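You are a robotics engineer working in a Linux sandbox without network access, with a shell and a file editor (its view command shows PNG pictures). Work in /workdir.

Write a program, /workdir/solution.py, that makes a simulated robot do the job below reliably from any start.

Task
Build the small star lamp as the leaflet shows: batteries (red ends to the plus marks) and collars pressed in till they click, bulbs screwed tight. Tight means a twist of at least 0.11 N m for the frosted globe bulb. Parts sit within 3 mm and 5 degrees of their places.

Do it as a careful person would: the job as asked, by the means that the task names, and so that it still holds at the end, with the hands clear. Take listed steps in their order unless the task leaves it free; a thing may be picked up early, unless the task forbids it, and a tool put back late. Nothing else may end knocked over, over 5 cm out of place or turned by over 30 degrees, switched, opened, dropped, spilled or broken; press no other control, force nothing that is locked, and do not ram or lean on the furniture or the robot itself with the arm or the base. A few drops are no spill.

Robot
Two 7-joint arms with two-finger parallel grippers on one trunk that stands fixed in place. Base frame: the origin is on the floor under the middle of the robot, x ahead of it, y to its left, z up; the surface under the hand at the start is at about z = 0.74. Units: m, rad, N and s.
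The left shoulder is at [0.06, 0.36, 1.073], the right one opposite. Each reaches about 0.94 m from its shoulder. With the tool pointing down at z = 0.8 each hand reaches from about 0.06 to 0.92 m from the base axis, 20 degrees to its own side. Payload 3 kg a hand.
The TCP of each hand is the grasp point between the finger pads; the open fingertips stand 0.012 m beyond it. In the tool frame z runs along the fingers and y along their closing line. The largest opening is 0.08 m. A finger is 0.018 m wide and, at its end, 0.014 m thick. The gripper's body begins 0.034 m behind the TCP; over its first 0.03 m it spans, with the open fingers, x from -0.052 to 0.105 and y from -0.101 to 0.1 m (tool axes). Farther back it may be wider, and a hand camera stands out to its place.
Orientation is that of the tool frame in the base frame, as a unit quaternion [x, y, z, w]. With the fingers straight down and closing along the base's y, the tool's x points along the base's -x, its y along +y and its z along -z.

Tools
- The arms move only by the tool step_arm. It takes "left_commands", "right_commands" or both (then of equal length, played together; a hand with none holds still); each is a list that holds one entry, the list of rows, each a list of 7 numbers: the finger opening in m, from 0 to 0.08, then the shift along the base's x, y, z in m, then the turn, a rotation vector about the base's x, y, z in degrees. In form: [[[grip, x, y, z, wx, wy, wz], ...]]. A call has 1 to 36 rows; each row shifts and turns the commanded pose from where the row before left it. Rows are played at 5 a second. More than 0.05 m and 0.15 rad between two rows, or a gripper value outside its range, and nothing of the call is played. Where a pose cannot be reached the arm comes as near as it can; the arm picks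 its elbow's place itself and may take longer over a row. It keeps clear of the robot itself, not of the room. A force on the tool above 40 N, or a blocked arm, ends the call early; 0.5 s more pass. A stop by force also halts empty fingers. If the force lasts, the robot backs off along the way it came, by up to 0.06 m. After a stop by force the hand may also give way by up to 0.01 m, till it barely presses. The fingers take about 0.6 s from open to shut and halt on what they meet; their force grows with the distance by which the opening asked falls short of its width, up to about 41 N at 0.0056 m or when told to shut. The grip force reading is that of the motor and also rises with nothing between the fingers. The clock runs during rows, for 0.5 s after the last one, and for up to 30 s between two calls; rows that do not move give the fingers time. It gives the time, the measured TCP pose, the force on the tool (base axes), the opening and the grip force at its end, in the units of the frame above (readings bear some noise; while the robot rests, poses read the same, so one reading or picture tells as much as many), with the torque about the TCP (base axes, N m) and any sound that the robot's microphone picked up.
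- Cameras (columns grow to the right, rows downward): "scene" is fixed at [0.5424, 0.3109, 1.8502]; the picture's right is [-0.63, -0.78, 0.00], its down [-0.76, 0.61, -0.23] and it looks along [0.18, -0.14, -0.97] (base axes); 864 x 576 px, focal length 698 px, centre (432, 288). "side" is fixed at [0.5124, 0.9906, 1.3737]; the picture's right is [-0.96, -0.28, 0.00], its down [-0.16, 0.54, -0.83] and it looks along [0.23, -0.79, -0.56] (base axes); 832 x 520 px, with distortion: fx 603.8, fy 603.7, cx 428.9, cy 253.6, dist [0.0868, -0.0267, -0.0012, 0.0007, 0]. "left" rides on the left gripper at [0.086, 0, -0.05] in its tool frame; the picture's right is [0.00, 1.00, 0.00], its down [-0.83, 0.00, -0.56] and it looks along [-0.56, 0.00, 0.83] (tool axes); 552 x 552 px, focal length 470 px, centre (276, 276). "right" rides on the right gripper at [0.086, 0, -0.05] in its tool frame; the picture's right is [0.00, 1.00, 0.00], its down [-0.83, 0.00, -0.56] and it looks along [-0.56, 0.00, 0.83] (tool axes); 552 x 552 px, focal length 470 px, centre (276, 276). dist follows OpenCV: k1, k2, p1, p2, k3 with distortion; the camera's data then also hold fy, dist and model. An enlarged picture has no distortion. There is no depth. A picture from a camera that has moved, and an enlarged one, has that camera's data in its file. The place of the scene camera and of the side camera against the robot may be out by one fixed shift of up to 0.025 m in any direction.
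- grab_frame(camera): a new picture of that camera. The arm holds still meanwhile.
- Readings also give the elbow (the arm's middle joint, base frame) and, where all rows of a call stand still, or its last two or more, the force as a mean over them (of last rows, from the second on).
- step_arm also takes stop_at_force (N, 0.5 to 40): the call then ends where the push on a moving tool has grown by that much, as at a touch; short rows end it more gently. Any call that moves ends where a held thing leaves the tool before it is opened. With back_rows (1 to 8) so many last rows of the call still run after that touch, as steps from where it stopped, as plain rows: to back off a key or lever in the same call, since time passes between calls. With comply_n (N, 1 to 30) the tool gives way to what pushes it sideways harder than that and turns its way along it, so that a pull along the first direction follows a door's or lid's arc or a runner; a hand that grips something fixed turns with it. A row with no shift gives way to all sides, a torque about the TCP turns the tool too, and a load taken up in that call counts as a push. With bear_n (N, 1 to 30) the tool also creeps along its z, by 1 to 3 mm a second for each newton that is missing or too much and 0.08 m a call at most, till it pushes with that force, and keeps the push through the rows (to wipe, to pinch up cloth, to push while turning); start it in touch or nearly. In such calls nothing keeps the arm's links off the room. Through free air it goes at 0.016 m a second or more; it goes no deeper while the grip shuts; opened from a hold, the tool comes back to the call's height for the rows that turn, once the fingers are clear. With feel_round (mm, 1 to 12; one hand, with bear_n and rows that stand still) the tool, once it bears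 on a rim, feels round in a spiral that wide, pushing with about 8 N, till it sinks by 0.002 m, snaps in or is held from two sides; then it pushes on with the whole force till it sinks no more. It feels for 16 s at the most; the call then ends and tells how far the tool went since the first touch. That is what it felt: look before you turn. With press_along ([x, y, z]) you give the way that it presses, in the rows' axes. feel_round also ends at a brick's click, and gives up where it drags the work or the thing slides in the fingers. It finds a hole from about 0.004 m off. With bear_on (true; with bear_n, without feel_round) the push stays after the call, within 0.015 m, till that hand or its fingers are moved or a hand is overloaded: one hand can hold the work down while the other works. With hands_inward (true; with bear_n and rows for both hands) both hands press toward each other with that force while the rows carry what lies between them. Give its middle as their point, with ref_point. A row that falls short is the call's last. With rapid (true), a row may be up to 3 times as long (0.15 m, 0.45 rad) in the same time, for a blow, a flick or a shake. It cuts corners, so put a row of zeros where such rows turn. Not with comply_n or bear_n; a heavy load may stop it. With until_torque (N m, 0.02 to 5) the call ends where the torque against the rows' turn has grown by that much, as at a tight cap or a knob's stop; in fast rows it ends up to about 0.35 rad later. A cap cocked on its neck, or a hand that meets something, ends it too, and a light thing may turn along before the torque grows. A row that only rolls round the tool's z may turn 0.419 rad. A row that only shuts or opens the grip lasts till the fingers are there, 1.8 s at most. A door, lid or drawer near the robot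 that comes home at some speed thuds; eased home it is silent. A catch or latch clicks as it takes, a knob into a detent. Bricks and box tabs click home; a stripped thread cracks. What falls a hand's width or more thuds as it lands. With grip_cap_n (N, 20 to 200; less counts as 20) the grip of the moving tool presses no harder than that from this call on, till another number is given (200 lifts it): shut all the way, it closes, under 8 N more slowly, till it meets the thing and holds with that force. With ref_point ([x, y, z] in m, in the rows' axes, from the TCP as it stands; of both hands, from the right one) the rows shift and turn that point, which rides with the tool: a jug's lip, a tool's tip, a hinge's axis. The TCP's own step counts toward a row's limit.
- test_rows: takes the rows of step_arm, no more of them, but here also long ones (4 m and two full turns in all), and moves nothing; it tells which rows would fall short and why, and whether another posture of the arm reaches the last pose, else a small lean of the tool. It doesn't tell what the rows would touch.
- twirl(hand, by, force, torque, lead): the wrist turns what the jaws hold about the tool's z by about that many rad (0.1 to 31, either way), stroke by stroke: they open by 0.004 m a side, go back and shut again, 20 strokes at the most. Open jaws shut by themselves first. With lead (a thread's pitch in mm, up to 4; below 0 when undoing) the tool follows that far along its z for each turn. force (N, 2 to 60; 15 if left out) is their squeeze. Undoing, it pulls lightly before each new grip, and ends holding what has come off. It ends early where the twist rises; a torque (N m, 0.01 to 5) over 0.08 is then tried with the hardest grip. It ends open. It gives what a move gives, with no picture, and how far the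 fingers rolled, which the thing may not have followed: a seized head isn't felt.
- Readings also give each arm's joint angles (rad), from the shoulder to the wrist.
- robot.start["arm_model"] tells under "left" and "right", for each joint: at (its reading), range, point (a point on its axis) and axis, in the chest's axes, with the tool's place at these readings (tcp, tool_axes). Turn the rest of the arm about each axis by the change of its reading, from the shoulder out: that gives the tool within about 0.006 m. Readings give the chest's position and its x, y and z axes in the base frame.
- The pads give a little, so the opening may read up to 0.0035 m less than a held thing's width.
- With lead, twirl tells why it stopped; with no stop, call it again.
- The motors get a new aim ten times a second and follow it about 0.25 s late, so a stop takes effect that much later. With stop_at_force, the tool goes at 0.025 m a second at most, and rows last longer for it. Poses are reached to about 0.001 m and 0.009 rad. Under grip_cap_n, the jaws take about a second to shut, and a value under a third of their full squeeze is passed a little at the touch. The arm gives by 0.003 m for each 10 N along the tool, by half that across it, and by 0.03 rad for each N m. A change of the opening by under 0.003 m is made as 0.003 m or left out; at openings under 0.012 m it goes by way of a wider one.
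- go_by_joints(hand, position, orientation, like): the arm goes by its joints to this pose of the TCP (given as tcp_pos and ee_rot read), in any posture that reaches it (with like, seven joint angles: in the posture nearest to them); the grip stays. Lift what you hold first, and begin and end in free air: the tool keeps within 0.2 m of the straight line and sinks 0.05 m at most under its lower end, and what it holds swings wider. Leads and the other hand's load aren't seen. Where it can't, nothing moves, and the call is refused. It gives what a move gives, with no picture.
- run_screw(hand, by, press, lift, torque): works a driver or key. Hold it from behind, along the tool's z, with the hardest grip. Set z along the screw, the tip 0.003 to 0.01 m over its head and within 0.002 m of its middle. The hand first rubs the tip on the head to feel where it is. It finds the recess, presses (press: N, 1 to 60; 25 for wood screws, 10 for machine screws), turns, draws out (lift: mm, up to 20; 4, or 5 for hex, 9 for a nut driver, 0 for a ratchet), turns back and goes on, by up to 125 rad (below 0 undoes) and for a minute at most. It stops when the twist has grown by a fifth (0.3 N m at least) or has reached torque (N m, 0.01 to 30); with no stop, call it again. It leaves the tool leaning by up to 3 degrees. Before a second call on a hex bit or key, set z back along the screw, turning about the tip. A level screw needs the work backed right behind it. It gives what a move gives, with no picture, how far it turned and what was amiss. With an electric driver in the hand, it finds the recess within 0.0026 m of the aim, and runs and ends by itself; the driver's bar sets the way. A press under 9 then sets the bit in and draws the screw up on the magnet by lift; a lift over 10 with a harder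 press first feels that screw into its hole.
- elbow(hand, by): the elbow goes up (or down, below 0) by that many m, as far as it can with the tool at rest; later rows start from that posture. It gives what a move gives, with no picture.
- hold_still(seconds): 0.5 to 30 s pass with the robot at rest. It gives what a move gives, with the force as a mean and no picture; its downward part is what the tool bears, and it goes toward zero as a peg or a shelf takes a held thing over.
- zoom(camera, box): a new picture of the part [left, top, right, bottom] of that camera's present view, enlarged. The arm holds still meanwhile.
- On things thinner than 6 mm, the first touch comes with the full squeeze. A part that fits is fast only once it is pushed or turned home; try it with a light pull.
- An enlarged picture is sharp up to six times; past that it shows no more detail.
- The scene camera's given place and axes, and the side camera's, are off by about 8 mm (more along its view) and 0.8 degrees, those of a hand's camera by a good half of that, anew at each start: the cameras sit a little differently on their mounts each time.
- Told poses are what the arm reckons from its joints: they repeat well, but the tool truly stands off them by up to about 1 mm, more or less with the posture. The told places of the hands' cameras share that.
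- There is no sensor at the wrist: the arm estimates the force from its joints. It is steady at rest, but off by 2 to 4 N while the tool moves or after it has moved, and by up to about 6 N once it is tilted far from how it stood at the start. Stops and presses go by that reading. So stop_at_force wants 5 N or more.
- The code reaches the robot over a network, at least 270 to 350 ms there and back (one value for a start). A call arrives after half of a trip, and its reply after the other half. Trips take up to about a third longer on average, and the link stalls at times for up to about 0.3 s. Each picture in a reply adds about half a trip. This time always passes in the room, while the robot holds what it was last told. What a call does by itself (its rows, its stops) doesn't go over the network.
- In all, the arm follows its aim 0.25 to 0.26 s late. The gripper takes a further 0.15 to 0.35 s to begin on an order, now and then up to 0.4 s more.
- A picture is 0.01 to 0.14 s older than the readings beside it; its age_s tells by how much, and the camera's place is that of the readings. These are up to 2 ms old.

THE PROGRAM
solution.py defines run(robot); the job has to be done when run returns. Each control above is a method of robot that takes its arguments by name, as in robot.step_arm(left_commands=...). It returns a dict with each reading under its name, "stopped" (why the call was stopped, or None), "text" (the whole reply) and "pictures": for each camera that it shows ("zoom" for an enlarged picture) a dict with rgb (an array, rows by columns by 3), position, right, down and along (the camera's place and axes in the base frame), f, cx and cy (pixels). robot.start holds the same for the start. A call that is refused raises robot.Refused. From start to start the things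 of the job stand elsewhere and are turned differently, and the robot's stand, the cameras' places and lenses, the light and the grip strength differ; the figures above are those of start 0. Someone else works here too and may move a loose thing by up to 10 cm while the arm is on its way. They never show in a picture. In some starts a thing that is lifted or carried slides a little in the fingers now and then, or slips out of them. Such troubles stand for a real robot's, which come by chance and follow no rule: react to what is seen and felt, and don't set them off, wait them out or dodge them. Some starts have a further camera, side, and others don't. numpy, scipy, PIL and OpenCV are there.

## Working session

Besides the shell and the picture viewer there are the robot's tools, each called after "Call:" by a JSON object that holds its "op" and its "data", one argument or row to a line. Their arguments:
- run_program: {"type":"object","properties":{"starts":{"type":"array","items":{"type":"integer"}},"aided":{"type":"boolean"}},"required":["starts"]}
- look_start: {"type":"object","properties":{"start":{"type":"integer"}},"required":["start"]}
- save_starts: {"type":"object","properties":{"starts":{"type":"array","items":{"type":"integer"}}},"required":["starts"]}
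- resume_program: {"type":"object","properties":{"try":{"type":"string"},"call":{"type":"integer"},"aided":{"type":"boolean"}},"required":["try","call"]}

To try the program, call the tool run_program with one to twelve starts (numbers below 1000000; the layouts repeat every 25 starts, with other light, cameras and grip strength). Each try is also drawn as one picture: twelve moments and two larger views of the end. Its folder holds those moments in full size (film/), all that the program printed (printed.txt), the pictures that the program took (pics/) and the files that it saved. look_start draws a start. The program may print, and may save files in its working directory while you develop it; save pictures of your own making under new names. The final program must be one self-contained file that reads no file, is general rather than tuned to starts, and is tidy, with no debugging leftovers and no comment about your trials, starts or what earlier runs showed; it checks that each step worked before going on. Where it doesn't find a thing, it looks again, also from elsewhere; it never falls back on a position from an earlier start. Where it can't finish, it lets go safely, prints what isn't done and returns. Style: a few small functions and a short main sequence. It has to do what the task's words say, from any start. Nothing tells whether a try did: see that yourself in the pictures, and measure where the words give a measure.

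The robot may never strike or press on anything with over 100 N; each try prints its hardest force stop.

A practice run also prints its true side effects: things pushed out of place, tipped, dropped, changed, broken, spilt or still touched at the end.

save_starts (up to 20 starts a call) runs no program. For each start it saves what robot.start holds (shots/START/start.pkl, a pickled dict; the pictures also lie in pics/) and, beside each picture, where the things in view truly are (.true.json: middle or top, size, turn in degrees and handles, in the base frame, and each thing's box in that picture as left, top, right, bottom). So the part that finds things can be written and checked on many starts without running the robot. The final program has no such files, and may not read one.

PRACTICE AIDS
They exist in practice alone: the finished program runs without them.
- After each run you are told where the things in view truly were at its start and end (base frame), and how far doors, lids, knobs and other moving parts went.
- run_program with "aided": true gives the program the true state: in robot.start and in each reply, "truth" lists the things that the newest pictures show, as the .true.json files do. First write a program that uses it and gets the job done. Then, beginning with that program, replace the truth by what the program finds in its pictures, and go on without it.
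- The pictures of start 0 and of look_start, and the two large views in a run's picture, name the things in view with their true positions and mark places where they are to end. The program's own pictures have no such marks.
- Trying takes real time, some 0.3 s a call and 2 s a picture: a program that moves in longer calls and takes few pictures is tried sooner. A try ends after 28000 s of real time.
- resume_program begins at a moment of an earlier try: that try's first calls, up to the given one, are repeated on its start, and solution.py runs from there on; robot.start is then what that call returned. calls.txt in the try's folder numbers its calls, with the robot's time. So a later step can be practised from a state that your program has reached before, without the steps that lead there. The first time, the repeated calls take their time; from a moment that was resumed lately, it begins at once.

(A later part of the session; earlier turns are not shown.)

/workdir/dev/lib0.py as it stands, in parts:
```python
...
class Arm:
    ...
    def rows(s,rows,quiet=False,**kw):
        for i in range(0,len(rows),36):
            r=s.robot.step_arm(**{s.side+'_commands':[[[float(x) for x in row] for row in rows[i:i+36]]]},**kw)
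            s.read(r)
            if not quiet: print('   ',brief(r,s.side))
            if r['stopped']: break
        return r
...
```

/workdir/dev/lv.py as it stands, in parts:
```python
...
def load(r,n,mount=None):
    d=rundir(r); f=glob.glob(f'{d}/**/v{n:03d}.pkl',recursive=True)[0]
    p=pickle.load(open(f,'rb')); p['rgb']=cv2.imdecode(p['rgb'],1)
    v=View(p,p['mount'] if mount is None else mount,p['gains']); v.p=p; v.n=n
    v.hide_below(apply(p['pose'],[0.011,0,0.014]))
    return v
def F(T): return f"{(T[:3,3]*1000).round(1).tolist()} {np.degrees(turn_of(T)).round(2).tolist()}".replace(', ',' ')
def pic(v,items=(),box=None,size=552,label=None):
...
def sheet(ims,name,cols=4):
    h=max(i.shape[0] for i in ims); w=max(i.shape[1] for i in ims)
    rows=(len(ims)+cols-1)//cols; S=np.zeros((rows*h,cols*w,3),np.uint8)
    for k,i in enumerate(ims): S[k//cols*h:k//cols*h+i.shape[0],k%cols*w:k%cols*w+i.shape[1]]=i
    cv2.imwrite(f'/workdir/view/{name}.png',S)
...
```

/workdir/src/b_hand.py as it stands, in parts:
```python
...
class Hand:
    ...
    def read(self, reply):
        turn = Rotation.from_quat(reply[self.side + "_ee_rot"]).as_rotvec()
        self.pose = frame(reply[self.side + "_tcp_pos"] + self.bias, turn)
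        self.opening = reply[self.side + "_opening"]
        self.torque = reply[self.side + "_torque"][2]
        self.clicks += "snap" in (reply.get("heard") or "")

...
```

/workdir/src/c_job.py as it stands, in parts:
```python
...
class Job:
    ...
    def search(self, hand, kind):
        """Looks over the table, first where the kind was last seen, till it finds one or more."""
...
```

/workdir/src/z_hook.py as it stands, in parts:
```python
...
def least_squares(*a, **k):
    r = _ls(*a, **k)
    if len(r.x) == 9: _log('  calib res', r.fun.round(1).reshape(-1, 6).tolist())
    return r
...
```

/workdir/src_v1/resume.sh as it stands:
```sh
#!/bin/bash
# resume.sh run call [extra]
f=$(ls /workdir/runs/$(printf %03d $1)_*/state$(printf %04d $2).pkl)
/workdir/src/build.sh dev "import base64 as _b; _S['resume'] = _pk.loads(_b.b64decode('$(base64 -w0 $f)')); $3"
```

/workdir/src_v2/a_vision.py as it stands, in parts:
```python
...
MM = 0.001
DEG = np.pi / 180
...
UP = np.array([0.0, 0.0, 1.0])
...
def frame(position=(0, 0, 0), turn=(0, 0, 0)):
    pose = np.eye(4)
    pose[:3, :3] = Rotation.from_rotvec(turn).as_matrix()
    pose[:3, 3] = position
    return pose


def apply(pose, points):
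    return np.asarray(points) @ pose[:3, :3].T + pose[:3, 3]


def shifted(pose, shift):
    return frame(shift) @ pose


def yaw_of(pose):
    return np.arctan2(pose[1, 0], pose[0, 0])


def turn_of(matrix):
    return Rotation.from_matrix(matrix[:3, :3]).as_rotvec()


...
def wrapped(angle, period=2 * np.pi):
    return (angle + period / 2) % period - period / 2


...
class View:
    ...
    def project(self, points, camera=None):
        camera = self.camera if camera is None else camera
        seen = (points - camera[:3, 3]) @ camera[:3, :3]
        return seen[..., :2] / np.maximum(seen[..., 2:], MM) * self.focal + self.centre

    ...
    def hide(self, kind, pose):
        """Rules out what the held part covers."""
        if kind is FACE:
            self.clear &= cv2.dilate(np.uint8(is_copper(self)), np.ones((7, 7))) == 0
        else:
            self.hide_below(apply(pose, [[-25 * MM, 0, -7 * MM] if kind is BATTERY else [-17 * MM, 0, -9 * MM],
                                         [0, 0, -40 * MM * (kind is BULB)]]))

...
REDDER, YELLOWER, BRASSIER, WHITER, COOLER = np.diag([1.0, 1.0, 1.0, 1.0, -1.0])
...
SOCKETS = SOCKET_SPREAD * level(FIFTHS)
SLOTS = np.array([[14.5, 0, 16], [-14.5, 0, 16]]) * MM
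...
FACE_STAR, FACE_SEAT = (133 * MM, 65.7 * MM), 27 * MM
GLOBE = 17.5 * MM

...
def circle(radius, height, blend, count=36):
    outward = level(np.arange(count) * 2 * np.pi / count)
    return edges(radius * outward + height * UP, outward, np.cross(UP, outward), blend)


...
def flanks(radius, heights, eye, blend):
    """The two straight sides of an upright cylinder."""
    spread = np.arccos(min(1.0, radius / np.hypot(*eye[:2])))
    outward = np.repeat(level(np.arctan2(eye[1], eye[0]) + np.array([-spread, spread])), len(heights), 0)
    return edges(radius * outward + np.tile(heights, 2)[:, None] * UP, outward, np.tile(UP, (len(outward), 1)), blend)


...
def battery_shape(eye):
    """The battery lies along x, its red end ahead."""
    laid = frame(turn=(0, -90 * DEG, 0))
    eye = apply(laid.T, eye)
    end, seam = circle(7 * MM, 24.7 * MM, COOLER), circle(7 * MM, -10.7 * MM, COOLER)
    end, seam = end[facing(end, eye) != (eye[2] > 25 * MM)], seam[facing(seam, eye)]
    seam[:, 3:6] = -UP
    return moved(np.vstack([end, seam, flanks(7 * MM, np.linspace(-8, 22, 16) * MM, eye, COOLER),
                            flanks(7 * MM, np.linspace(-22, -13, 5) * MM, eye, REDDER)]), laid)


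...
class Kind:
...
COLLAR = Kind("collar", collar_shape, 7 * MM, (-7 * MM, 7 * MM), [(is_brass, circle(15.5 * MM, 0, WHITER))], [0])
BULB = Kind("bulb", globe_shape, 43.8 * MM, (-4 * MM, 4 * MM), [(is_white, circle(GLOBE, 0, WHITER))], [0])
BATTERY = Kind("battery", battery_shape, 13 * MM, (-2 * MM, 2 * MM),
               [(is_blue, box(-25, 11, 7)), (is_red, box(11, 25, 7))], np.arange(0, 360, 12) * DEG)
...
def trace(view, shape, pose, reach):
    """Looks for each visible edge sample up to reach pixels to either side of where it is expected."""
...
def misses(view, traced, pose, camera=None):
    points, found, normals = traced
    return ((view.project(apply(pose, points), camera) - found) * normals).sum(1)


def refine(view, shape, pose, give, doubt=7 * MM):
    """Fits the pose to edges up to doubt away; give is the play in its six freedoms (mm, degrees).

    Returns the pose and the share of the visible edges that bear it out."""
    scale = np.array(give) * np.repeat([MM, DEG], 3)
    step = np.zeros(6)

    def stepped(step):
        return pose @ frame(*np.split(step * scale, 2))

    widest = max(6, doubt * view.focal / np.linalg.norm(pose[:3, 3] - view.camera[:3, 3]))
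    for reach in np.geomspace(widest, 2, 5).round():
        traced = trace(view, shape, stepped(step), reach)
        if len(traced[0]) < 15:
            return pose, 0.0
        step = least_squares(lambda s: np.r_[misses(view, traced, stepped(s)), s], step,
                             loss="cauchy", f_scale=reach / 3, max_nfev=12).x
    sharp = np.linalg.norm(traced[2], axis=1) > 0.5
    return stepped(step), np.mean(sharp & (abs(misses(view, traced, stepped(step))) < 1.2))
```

View /workdir/view/v.png

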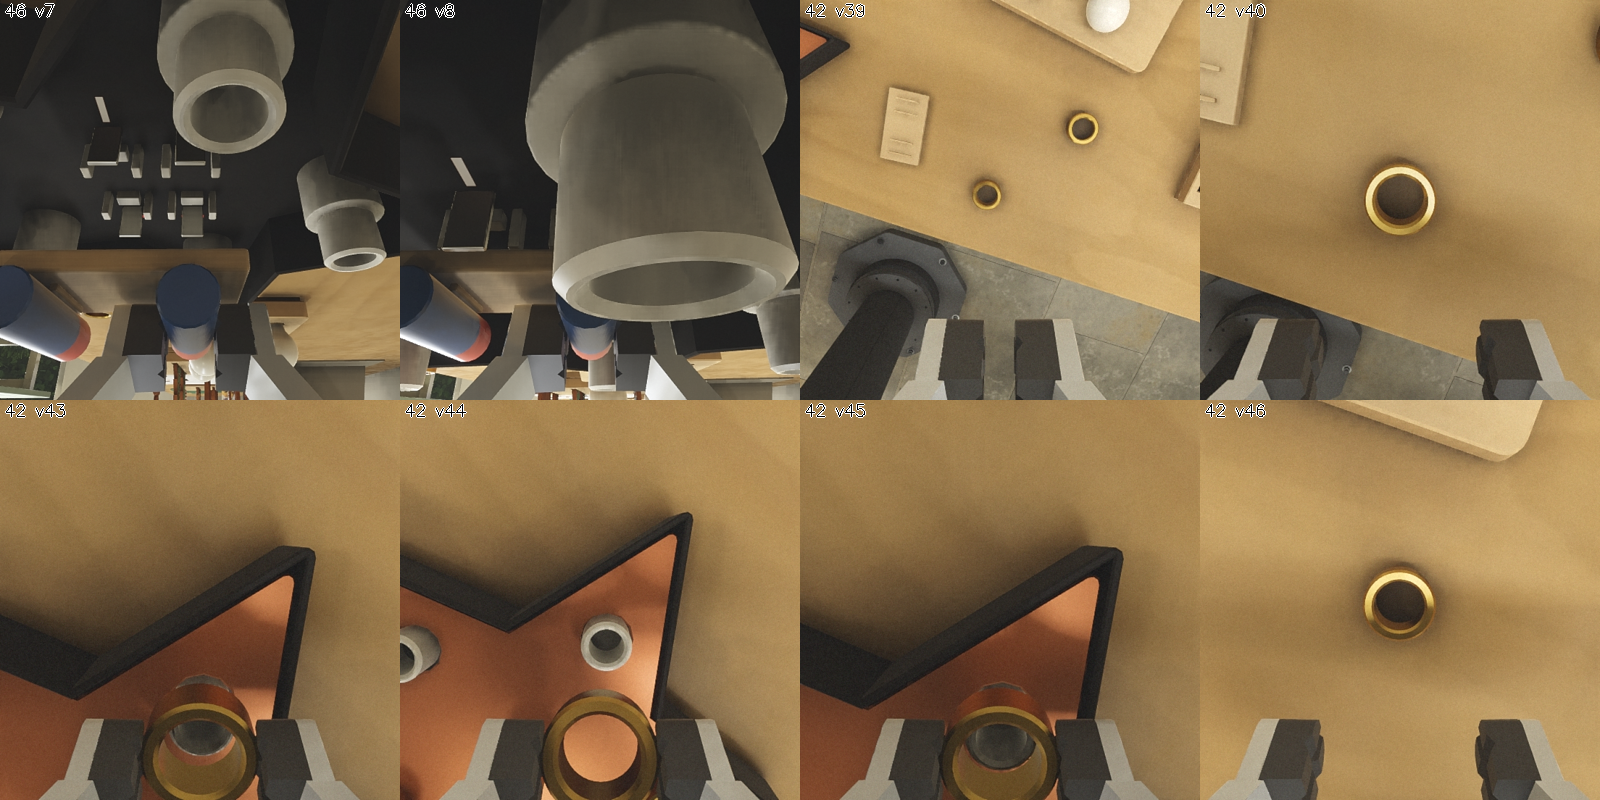

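```bash
cd /workdir/dev; python3 - <<'E'
from lv import *
def crop(v,pt,half=70,size=330,label=None):
    u=v.project(np.array(pt)).round().astype(int); x0=int(np.clip(u[0]-half,0,552-2*half)); y0=int(np.clip(u[1]-half,0,552-2*half))
    return pic(v,box=(x0,y0,x0+2*half,y0+2*half),size=size,label=label)
R='/workdir/runs/026_start42'
ims=[crop(load(R,37),(0.6593,-0.1536,0.747),label='upright'),crop(load(R,40),(0.6167,-0.1528,0.747),label='flipped')]
ims+=[pic(load(R,36),box=(176,352,376,552),size=330,label='upright held'),pic(load(R,43),box=(176,352,376,552),size=330,label='flipped held')]
R='/workdir/runs/026_start43'
v=load(R,36); ims+=[crop(v,(0.755,0.062,0.785),label='43 v36'),pic(load(R,35),box=(176,352,376,552),size=330,label='43 hover'),pic(load(R,58),size=330),pic(load(R,37),size=330)]
print([ (t['centre'],t.get('tilt')) for t in v.p['truth'] if 'collar' in t['name']])
sheet(ims,'v',4)
E
grep -c snap /workdir/runs/026_start42/log.txt; sed -n '/c162\]/,$p' /workdir/runs/026_start42/log.txt | grep -E 'snap|thud|knock|click' | cut -c1-150; cat /workdir/runs/026_start42/log.txt | grep -i -E 'thud|knock' | head -3
```

```text
[([0.671, 0.083, 0.777], 0), ([0.665, 0.17, 0.777], 0), ([0.715, -0.207, 0.747], 0), ([0.756, 0.061, 0.786], 10), ([0.705, -0.262, 0.747], 0)]
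6
[ 291.7 c178]      r [30] [0.6769, 0.2193, 0.799] f [1.6, 0.8, 2.1] tq 0.17 op 0.0236 STOP snap 
```

View /workdir/view/v.png

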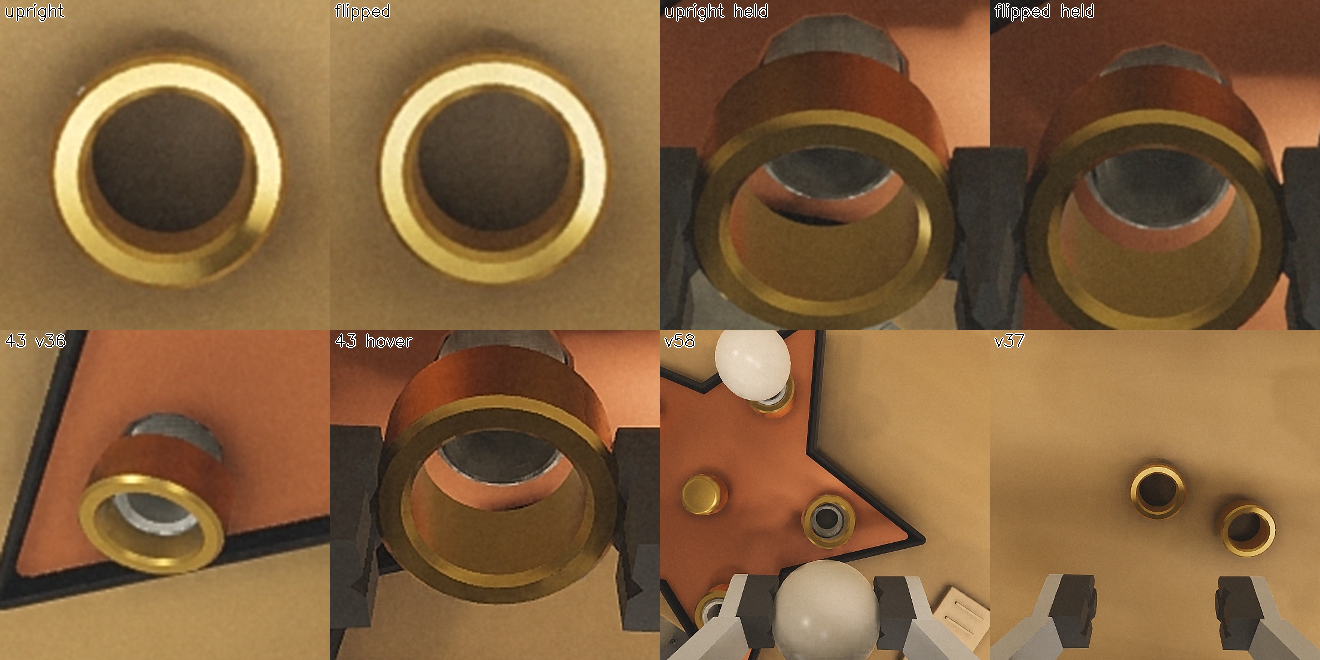

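```bash
cd /workdir/dev; cat > hov.py <<'E'
from lv import *
import re
from scipy.optimize import minimize
def hovers():
    for d in sorted(glob.glob('/workdir/runs/02[5-9]_*')+glob.glob('/workdir/runs/03*')):
        f=d+'/log.txt' if os.path.exists(d+'/log.txt') else d+'/printed.txt'
        step='';cur=None
        for l in open(f):
            m=re.search(r'== (\w+) \[(?:np.int64\()?(\d*)',l)
            if m:
                step=m[1]; idx=m[2]; cur=dict(d=d,idx=int(idx or 0),views=[],miss=False,done=False)
            if step!='fit_collar': continue
            m=re.search(r'v(\d+) (hold change|close|grasp)',l)
            if m and not cur['done']: cur['views'].append(int(m[1]))
            if '!!!!' in l and not cur['done']: cur['views']=[]
            m=re.search(r'r \[12\] \[(.*?)\].*',l)
            if m and not cur['done']:
                cur['done']=True; cur['z']=eval(m[1])[2]; cur['miss']='STOP' in l or cur['z']>0.795; yield cur
def grads(v):
    im=cv2.GaussianBlur(np.log(np.float32(v.p['rgb'])+12),(0,0),0.9)
    return [cv2.Sobel(im,-1,1,0,ksize=1),cv2.Sobel(im,-1,0,1,ksize=1)]
def score(v,G,rows,pose):
    p=v.project(apply(pose,rows[:,:3])); q=v.project(apply(pose,rows[:,:3]+1e-4*rows[:,6:9]))
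    n=(q-p)[:,::-1]*[1,-1]; n/=np.linalg.norm(n,axis=1)[:,None]
    P=np.float32(p)[None]
    g=cv2.remap(G[0],P,None,cv2.INTER_CUBIC)[0]*n[:,:1]+cv2.remap(G[1],P,None,cv2.INTER_CUBIC)[0]*n[:,1:]
    return np.sqrt(np.linalg.norm(g,axis=1)).mean()
RING=np.vstack([circle(r*MM,z*MM,WHITER,90) for r,z in ((14.3,7),(12.2,7),(11,5.8))])
def fit(v,G,rows,pose,free,span=3):
    best=max(((x,y) for x in np.arange(-span,span+.1,.2) for y in np.arange(-1.6,1.7,.4)),key=lambda s:score(v,G,rows,pose@frame((s[0]*MM,s[1]*MM,0))))
    r=minimize(lambda s:-score(v,G,rows,pose@frame(np.r_[s,0,0][:3]*MM)),np.r_[best,0][:free],method='Nelder-Mead',options=dict(initial_simplex=np.r_[best,0][:free]+np.vstack([np.zeros(free),0.25*np.eye(free)]),xatol=.01))
    return r.x,-r.fun
if __name__=='__main__':
    out=[]
    for c in hovers():
        cl,g,b,h=[load(c['d'],n) for n in c['views'][-4:]]
        p=h.p['pose']@h.p['load'][1]; G=grads(h)
        a2,_=fit(h,G,RING,p,2); a3,q=fit(h,G,RING,p,3)
        s=apply(h.p['lamp'],SOCKETS[c['idx']]); sp=frame(s,yaw_of(p)*UP)
        arc=circle(10.65*MM,44*MM,WHITER,120); arc=arc[arc[:,3]>0.4]
        n2,qn=fit(h,G,arc,sp,2,2)
        nom=(np.linalg.inv(sp)@p)[:3,3]*1000
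        head=wrapped(yaw_of(g.p['pose'])-yaw_of(cl.p['pose']))/DEG
        out.append((os.path.basename(c['d']),c['idx'],c['miss'],a2,a3,n2,nom,head,q,qn))
    pickle.dump(out,open('hov.pkl','wb'))
E
python3 hov.py; python3 - <<'E'
import pickle,numpy as np
o=pickle.load(open('/workdir/dev/hov.pkl','rb'))
M=np.array([r[2] for r in o]); print(len(o),M.sum())
for name,k in (('ring2',3),('ring3',4),('neck',5),('nom',6)):
    A=np.array([r[k] for r in o]); print(name,'hit med',np.median(A[~M],0).round(2),'sd',(1.48*np.median(abs(A[~M]-np.median(A[~M],0)),0)).round(2))
for r in o:
    if r[2]: print(r[0],r[1],'ring2',r[3].round(1),'ring3',r[4].round(1),'neck',r[5].round(1),'nom',r[6].round(1),'head %.0f'%r[7],'diff',(r[3]-r[5]).round(1))
D=np.array([r[3]-r[5] for r in o])[~M]; print(np.percentile(D,[2,10,50,90,98],axis=0).round(1).T)
print('heads',np.round([r[7] for r in o]).astype(int).tolist())
E
```

```text
110 15
ring2 hit med [ 0.74 -0.06] sd [0.26 0.11]
ring3 hit med [ 0.68 -0.06  0.14] sd [0.68 0.11 0.77]
neck hit med [ 0.22 -0.28] sd [0.25 0.34]
nom hit med [-1.000e-02  1.300e-01  5.592e+01] sd [0.4  0.4  0.49]
025_start12 3 ring2 [ 0.5 -0.3] ring3 [ 0.4 -0.3  0.1] neck [0.2 0.1] nom [ 0.5  0.6 56. ] head -0 diff [ 0.3 -0.4]
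025_start14 3 ring2 [ 0.1 -0.1] ring3 [-0.7  0.1  0.6] neck [ 0.4 -0.3] nom [ 0.4 -0.1 56.1] head -1 diff [-0.4  0.2]
025_start14 0 ring2 [ 0.7 -0.3] ring3 [ 1.3 -0.2 -1.3] neck [ 0.6 -0.3] nom [ 1.  -0.4 55.2] head -19 diff [0.1 0. ]
025_start15 2 ring2 [0.5 0.3] ring3 [ 0.5  0.3 -0. ] neck [0.3 0.1] nom [ 0.3  0.4 55.7] head -10 diff [0.2 0.2]
025_start4 4 ring2 [ 0.8 -0.2] ring3 [ 0.6 -0.2  0.2] neck [ 0.1 -0.6] nom [ 0.3 -0.1 55.7] head -30 diff [0.6 0.4]
025_start5 4 ring2 [-2.6 -0.2] ring3 [-3.1 -0.1  0.5] neck [1.1 0.3] nom [ 0.2 -0.1 56. ] head -0 diff [-3.7 -0.4]
025_start8 0 ring2 [0.4 0. ] ring3 [-0.   0.1  0.7] neck [ 0.3 -0.4] nom [ 0.4 -0.3 56.6] head 0 diff [0.2 0.4]
026_start25 2 ring2 [ 0.8 -0. ] ring3 [ 0.8 -0.1 -0.1] neck [ 0.8 -0.1] nom [-0.2  0.5 56.7] head -0 diff [-0.   0.1]
026_start26 4 ring2 [ 0.9 -0.1] ring3 [ 0.8 -0.   0.2] neck [ 0.5 -0. ] nom [ 0.2  0.6 55.4] head -1 diff [ 0.5 -0. ]
026_start32 4 ring2 [ 0.9 -0.2] ring3 [-0.3 -0.2  1.1] neck [ 0.2 -0.6] nom [ 0.4 -0.3 55.5] head 0 diff [0.7 0.4]
026_start42 0 ring2 [-0.2 -0.2] ring3 [-0.3 -0.3  0.1] neck [ 0.4 -0.1] nom [-0.1 -0.1 56. ] head 1 diff [-0.6 -0.1]
026_start43 4 ring2 [ 0.4 -0.1] ring3 [-0.2 -0.1  0.8] neck [1.  0.6] nom [ 0.4 -0.3 56. ] head -0 diff [-0.6 -0.7]
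026_start44 3 ring2 [ 0.3 -0.1] ring3 [ 0.8 -0.1 -0.6] neck [ 0.3 -0.1] nom [ 0.3  0.2 55.9] head 0 diff [0.  0.1]
026_start45 0 ring2 [ 0.6 -0.2] ring3 [ 0.7 -0.2 -0. ] neck [ 0.8 -0.1] nom [ 0.4  0.2 56.6] head 0 diff [-0.1 -0. ]
026_start47 1 ring2 [0.5 0.2] ring3 [ 1.2 -0.  -1.2] neck [0.6 0.3] nom [ 0.5  0.2 55.4] head 0 diff [-0.1 -0.1]
[[-0.4 -0.   0.5  0.9  1.2]
 [-0.4 -0.3  0.2  0.6  1. ]]
heads [1, 20, 0, 0, -1, 0, 10, 1, -1, 0, 0, -1, 0, 0, 0, 0, 0, -1, 0, 0, -1, 1, 0, -19, -10, 0, -10, 0, 0, -1, 0, -30, -1, 1, 0, 0, 0, 0, 0, 0, -1, 0, -10, 0, 0, 0, 0, -1, 0, 0, 0, 0, 0, 0, 0, -20, 0, 0, 0, 0, 10, 0, -1, 0, 0, 0, 1, 0, 0, -1, 1, 0, 1, 1, 0, 0, 0, 0, 0, 0, 0, 0, 0, 0, 0, 10, 0, 0, 1, 0, 0, 0, 0, 20, 0, 0, 0, 0, 0, 0, 0, 1, 0, -1, 0, 0, 0, 0, 0, 0]
```

```bash
cd /workdir/dev; cat > an.py <<'E'
from hov import *
o=pickle.load(open('hov.pkl','rb')); R=[]
for c,r in zip(hovers(),o):
    f=c['d']+'/log.txt' if os.path.exists(c['d']+'/log.txt') else c['d']+'/printed.txt'
    T=open(f).read(); i=T.index(f"v{c['views'][-1]} hold change"); m=re.search(r'r \[12\] \[(.*?)\]',T[i:])
    h=load(c['d'],c['views'][-1]); b=load(c['d'],c['views'][-2]); g=load(c['d'],c['views'][-3]); cl=load(c['d'],c['views'][-4])
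    end=np.array(eval(m[1]))+h.p['bias']; held=h.p['load'][1]; p=h.p['pose']@held
    s=apply(h.p['lamp'],SOCKETS[c['idx']]); Rz=frame(turn=yaw_of(p)*UP)[:3,:3]
    off=Rz.T@(p[:3,3]+end-h.p['pose'][:3,3]-s)*1000
    db=Rz.T@(h.p['bias']-b.p['bias'])*1000
    tilt=np.degrees(turn_of(np.linalg.inv(frame(turn=yaw_of(p)*UP))@p))
    R.append(np.r_[r[2],r[6][:2],off[:2],(r[3]-r[5]),db[:2],tilt[:2],r[3],r[5]])
R=np.array(R); M=R[:,0]>0; np.save('an.npy',R)
np.set_printoptions(precision=2,suppress=True,linewidth=150)
print('cols nomx nomy offx offy diffx diffy dbx dby tiltx tilty ringx ringy neckx necky')
ok=R[:,5]>-2
print('hit mean',R[~M,1:].mean(0)); print('hit sd  ',R[~M,1:].std(0)); print('miss mean',R[M&ok,1:].mean(0)); print('miss sd ',R[M&ok,1:].std(0))
print(np.corrcoef(R[~M,1:9].T))
print(R[M][:,1:])
E
python3 an.py
```

```text
cols nomx nomy offx offy diffx diffy dbx dby tiltx tilty ringx ringy neckx necky
hit mean [-0.03  0.15  0.15  0.16  0.45  0.2  -0.01  0.35  0.03 -0.01  0.72 -0.05  0.28 -0.25]
hit sd   [0.42 0.4  0.38 0.38 0.4  0.37 0.4  0.53 0.18 0.15 0.28 0.16 0.32 0.33]
miss mean [ 0.34  0.09 -0.79  0.13  0.05  0.03  0.2   0.51  0.06 -0.03  0.51 -0.09  0.46 -0.12]
miss sd  [0.26 0.35 0.45 0.32 0.39 0.29 0.34 0.58 0.13 0.12 0.31 0.17 0.25 0.33]
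[[ 1.    0.18 -0.03  0.03 -0.06 -0.3   0.23  0.11]
 [ 0.18  1.   -0.13  0.01 -0.15 -0.12  0.06  0.34]
 [-0.03 -0.13  1.    0.    0.   -0.05  0.53  0.07]
 [ 0.03  0.01  0.    1.    0.04 -0.41  0.    0.45]
 [-0.06 -0.15  0.    0.04  1.    0.13 -0.09 -0.07]
 [-0.3  -0.12 -0.05 -0.41  0.13  1.   -0.12 -0.16]
 [ 0.23  0.06  0.53  0.   -0.09 -0.12  1.    0.04]
 [ 0.11  0.34  0.07  0.45 -0.07 -0.16  0.04  1.  ]]
[[ 0.49  0.63 -0.89 -0.11  0.27 -0.4  -0.14  1.07 -0.08  0.16  0.49 -0.32  0.22  0.07]
 [ 0.43 -0.05 -0.51  0.   -0.36  0.17  0.23  0.12  0.    0.14  0.08 -0.15  0.44 -0.32]
 [ 0.98 -0.36 -1.17  0.27  0.11  0.03  1.    0.61 -0.19  0.03  0.69 -0.32  0.58 -0.35]
 [ 0.33  0.44 -0.7   0.13  0.19  0.19 -0.06  1.34  0.07  0.09  0.46  0.29  0.27  0.1 ]
 [ 0.29 -0.12 -1.42  0.57  0.63  0.38  0.12 -0.68  0.18  0.    0.76 -0.22  0.13 -0.59]
 [ 0.24 -0.08 -0.33  0.52 -3.69 -0.43  0.96 -0.17  0.21 -0.06 -2.62 -0.16  1.08  0.27]
 [ 0.35 -0.33 -0.72  0.23  0.18  0.41 -0.26  0.64  0.17 -0.03  0.44  0.04  0.27 -0.38]
 [-0.19  0.53 -0.25 -0.25 -0.02  0.05  0.04 -0.07  0.05 -0.18  0.78 -0.05  0.8  -0.1 ]
 [ 0.23  0.6  -0.55  0.16  0.47 -0.02  0.39  0.99 -0.01 -0.07  0.95 -0.06  0.48 -0.04]
 [ 0.42 -0.31 -0.58 -0.02  0.72  0.45  0.14  0.28 -0.01 -0.18  0.93 -0.2   0.2  -0.65]
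 [-0.07 -0.15 -1.82  0.19 -0.6  -0.1   0.34  0.02 -0.05 -0.3  -0.21 -0.25  0.39 -0.15]
 [ 0.41 -0.26 -0.3   0.87 -0.61 -0.68  0.74  1.32  0.27 -0.02  0.37 -0.06  0.97  0.63]
 [ 0.26  0.17 -1.23 -0.46  0.02  0.07 -0.15  0.22  0.25 -0.02  0.28 -0.06  0.26 -0.13]
 [ 0.39  0.2  -0.21 -0.09 -0.13 -0.03  0.32  0.19 -0.05 -0.11  0.64 -0.15  0.76 -0.13]
 [ 0.47  0.23 -0.67  0.34 -0.13 -0.09  0.05  1.09  0.22 -0.02  0.47  0.21  0.6   0.3 ]]
```

```bash
cd /workdir; python3 - <<'E'
p='src/a_vision.py'; s=open(p).read()
old=s[s.index('    widest = max(6, doubt'):s.index('    sharp = np.linalg')]
new='''    def costs(step, traced, tolerance):
        errors = misses(view, traced, stepped(step))
        return np.r_[np.sign(errors) * tolerance * np.sqrt(np.log1p((errors / tolerance) ** 2)), step]

    widest = max(6, doubt * view.focal / np.linalg.norm(pose[:3, 3] - view.camera[:3, 3]))
    for reach in np.geomspace(widest, 2, 5).round():
        traced = trace(view, shape, stepped(step), reach)
        if len(traced[0]) < 15:
            return pose, 0.0
        step = least_squares(costs, step, args=(traced, reach / 3), max_nfev=12).x
'''
open(p,'w').write(s.replace(old,new))
E
cd dev; cat > zfree.py <<'E'
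from lv import *
import re
K=dict(fit_battery=BATTERY,fit_collar=COLLAR,stand_bulb=BULB)
R={k:[] for k in K}; L=[]
for d in sorted(glob.glob('/workdir/runs/026_*')):
    step=''; prev=None
    for l in open(d+'/log.txt'):
        m=re.search(r'== (\w+)',l)
        if m: step=m[1]
        m=re.search(r'v(\d+) close \[(.*?)\] \[(.*?)\]',l)
        if m:
            v=load(d,int(m[1])); kind=K[step]; p=frame(np.array(m[2].split(),float)*MM,np.array(m[3].split(),float)*DEG)
            ray=p[:3,3]-v.camera[:3,3]; ray/=ray[2]; row=[]
            for dz in (-6,0,6):
                g=shifted(p,ray*dz*MM); a,qa=refine(v,kind.shape,g,(10,10,0,0,0,8*(kind is BATTERY)))
                b,qb=refine(v,kind.shape,g,(10,10,10,0,0,8*(kind is BATTERY)))
                row+=[qa,(b-p)[2,3]*1000,qb]
            R[step].append(row)
        m=re.search(r'v(\d+) lamp \[(.*?)\] \[(.*?)\] q (\S+)',l)
        if m and step in('stand_bulb','fit_collar') and len(L)<400 and '43' in d[-2:] or m and step=='fit_collar' and d[-2:] in('25','26'):
            v=load(d,int(m[1])); ld=v.p['load']
            if ld: v.hide({k.name:k for k in K.values()}[ld[0]],v.p['pose']@ld[1])
            a,q=refine(v,lamp_shape,v.p['lamp'],(10,10,0.3,0,0,5),5*MM)
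            L.append((d[-2:],m[1],m[2],m[4],F(a),round(q,2)))
np.set_printoptions(precision=2,suppress=True,linewidth=150)
for k,r in R.items():
    r=np.array(r); print(k,len(r)); print(np.percentile(r,[0,5,50,95,100],axis=0))
for l in L[:5]+L[-22:-12]: print(l)
E
python3 zfree.py
```

```text
fit_battery 27
[[0.44 1.86 0.96 0.78 1.88 0.96 0.53 1.9  0.96]
 [0.46 2.05 0.97 0.8  2.07 0.97 0.6  2.09 0.97]
 [0.56 2.61 0.99 0.81 2.63 0.99 0.69 2.65 0.99]
 [0.69 2.95 1.   0.83 2.97 1.   0.79 2.99 1.  ]
 [0.71 2.96 1.   0.85 2.98 1.   0.79 3.01 1.  ]]
fit_collar 56
[[  0.43 -55.43   0.39   0.52 -55.24   0.37   0.26 -55.12   0.35]
 [  0.49 -36.96   0.43   0.57 -40.54   0.43   0.46 -40.25   0.39]
 [  0.65  -4.39   0.74   0.73  -4.03   0.76   0.6   -3.83   0.76]
 [  0.8    1.21   0.86   0.87   1.25   0.88   0.75   1.28   0.87]
 [  0.84   1.51   0.92   0.92   1.49   0.91   0.8    1.57   0.91]]
stand_bulb 57
[[0.33 0.01 0.97 0.97 0.01 0.97 0.33 0.02 0.97]
 [0.35 0.31 1.   0.99 0.31 1.   0.34 0.32 1.  ]
 [0.39 0.76 1.   1.   0.77 1.   0.39 0.77 1.  ]
 [0.44 1.31 1.   1.   1.32 1.   0.43 1.33 1.  ]
 [0.49 1.59 1.   1.   1.59 1.   0.5  1.6  1.  ]]
('25', '28', '762.3 149.5 740.3', '1.00', '[762.2 149.5 740.3] [0.0 0.0 -6.25]', np.float64(1.0))
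('25', '32', '762.6 150.2 740.0', '0.96', '[762.6 150.2 740.0] [0.0 0.0 -6.29]', np.float64(0.96))
('25', '34', '762.6 149.7 740.2', '0.99', '[762.6 149.7 740.2] [0.0 0.0 -5.67]', np.float64(0.99))
('25', '37', '660.4 148.6 739.9', '0.89', '[660.4 148.6 739.9] [0.0 0.0 4.18]', np.float64(0.89))
('25', '41', '654.3 151.8 740.2', '0.88', '[654.3 151.8 740.1] [0.0 0.0 2.84]', np.float64(0.88))
('43', '30', '726.2 129.2 740.1', '0.89', '[726.2 129.2 740.1] [0.0 0.0 3.43]', np.float64(0.89))
('43', '34', '726.4 130.5 740.5', '0.89', '[726.4 130.5 740.4] [0.0 0.0 3.39]', np.float64(0.89))
('43', '36', '727.4 129.9 740.1', '0.91', '[727.4 129.9 740.1] [0.0 0.0 3.82]', np.float64(0.91))
('43', '39', '656.9 141.0 740.2', '0.87', '[656.9 140.9 740.2] [0.0 0.0 4.68]', np.float64(0.86))
('43', '43', '657.0 141.4 740.4', '0.89', '[657.0 141.4 740.3] [0.0 0.0 4.66]', np.float64(0.89))
('43', '48', '656.8 141.5 740.0', '0.88', '[656.8 141.5 740.0] [0.0 0.0 4.69]', np.float64(0.88))
('43', '53', '656.9 140.8 740.1', '0.83', '[657.0 140.8 740.1] [0.0 0.0 4.57]', np.float64(0.68))
('43', '58', '658.2 142.1 733.3', '0.60', '[657.5 141.2 740.1] [0.0 0.0 4.48]', np.float64(0.41))
('43', '60', '658.5 142.0 733.2', '0.61', '[657.6 141.1 740.0] [0.0 0.0 4.47]', np.float64(0.42))
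('43', '62', '657.9 142.0 735.9', '0.49', '[657.4 141.4 740.1] [0.0 0.0 4.47]', np.float64(0.44))
```

```bash
cd /workdir; python3 - <<'E'
p='src/a_vision.py'; s=open(p).read()
s=s.replace('''    end, seam = circle(7 * MM, 24.7 * MM, COOLER), circle(7 * MM, -10.7 * MM, COOLER)''','''    end, seam = circle(CELL_RADIUS, 25.05 * MM, COOLER), circle(CELL_RADIUS, -10.85 * MM, COOLER)''')
s=s.replace('flanks(7 * MM,','flanks(CELL_RADIUS,').replace('GLOBE = 17.5 * MM','GLOBE, CELL_RADIUS = 17.5 * MM, 7.1 * MM')
open(p,'w').write(s)
E
cd dev; cat > chk.py <<'E'
from lv import *
import re
np.set_printoptions(precision=2,suppress=True,linewidth=150)
B=[];Fc=[];S=[]
for d in sorted(glob.glob('/workdir/runs/026_*')):
    step=''
    for l in open(d+'/log.txt'):
        m=re.search(r'== (\w+)',l)
        if m: step=m[1]
        m=re.search(r'v(\d+) close \[(.*?)\] \[(.*?)\]',l)
        if m and step=='fit_battery':
            v=load(d,int(m[1])); p=frame(np.array(m[2].split(),float)*MM,np.array(m[3].split(),float)*DEG)
            b,q=refine(v,battery_shape,p,(10,10,10,0,0,8)); B.append(np.r_[(np.linalg.inv(p)@b)[:3,3]*1000,q])
        m=re.search(r'v(\d+) lamp \[(.*?)\] \[(.*?)\]',l)
        if m and step in('fit_collar','draw_near'):
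            v=load(d,int(m[1]))
            if v.p['load'] is None:
                lamp=frame(np.array(m[2].split(),float)*MM,np.array(m[3].split(),float)*DEG); p=shifted(lamp,FACE_SEAT*UP)
                f,q=refine(v,face_shape,p,(3,3,10,5,5,2)); e=np.linalg.inv(p)@f; Fc.append(np.r_[e[:3,3]*1000,np.degrees(turn_of(e)),q])
        m=re.search(r'v(\d+) sight pan',l)
        if m and step=='calibrate':
            v=load(d,int(m[1]))
            for s in SLOTS:
                p=v.p['lamp']@frame(s,-90*DEG*UP); b,q=refine(v,battery_shape,p,(10,10,10,0,0,8)); S.append(np.r_[(np.linalg.inv(p)@b)[:3,3]*1000,q])
print('battery close');print(np.percentile(B,[0,50,100],axis=0))
print('face on lamp',len(Fc));print(np.array(Fc))
print('seated (uncalibrated far views)');print(np.percentile(S,[0,10,50,90,100],axis=0))
E
python3 chk.py
```

```text
battery close
[[-0.66 -0.05  0.58  0.95]
 [-0.02  0.02  0.87  0.99]
 [ 0.12  0.1   1.27  1.  ]]
face on lamp 11
[[ 0.33 -0.14  1.73 -0.26 -0.21 -0.3   0.8 ]
 [ 0.28  0.39  1.65 -0.21 -0.06 -0.    0.8 ]
 [ 0.72 -0.01  0.96 -0.14 -0.04 -0.1   0.79]
 [ 1.02  0.4   1.02 -0.23  0.   -0.09  0.78]
 [ 0.48  0.46  1.8  -0.18 -0.21 -0.07  0.78]
 [ 0.17 -0.39  1.24 -0.23 -0.04 -0.01  0.79]
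 [-0.12 -0.44  1.62 -0.21 -0.05 -0.01  0.8 ]
 [-0.35 -0.35  1.34 -0.17 -0.05 -0.19  0.78]
 [ 1.02  0.2   0.97 -0.06  0.01 -0.02  0.79]
 [ 0.59 -0.08  1.33 -0.04 -0.07  0.16  0.78]
 [ 0.44  0.1   1.29 -0.13 -0.08 -0.17  0.85]]
seated (uncalibrated far views)
[[-11.8   -9.66 -13.02   0.17]
 [ -4.87  -4.97  -7.01   0.95]
 [  0.     1.1   -1.08   0.99]
 [  4.78   4.31   5.41   1.  ]
 [  8.98  10.9   20.37   1.  ]]
```

```bash
cd /workdir; ls; wc -l src/*; cat src/build.sh; cat src/resume.sh
```

```text
dev
pics
runs
shots
solution.py
src
src_v1
src_v2
start0
view
  349 src/a_vision.py
  157 src/b_hand.py
    5 src/build.sh
  538 src/c_job.py
    4 src/resume.sh
   92 src/z_hook.py
 1145 total
#!/bin/bash
# build.sh [dev [extra]] 
cd /workdir/src
if [ "$1" = dev ]; then cat a_vision.py b_hand.py c_job.py z_hook.py > ../solution.py; [ -n "$2" ] && echo "$2" >> ../solution.py; else cat a_vision.py b_hand.py c_job.py > ../solution.py; fi
cd ..; python3 -m pyflakes solution.py 2>/dev/null; python3 -c "import solution"; wc -l solution.py
#!/bin/bash
# resume.sh run call [extra]
f=$(ls /workdir/runs/$1/state$(printf %04d $2).pkl)
/workdir/src/build.sh dev "import base64 as _b; _S['resume'] = _pk.loads(_b.b64decode('$(base64 -w0 $f)')); $3"
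```

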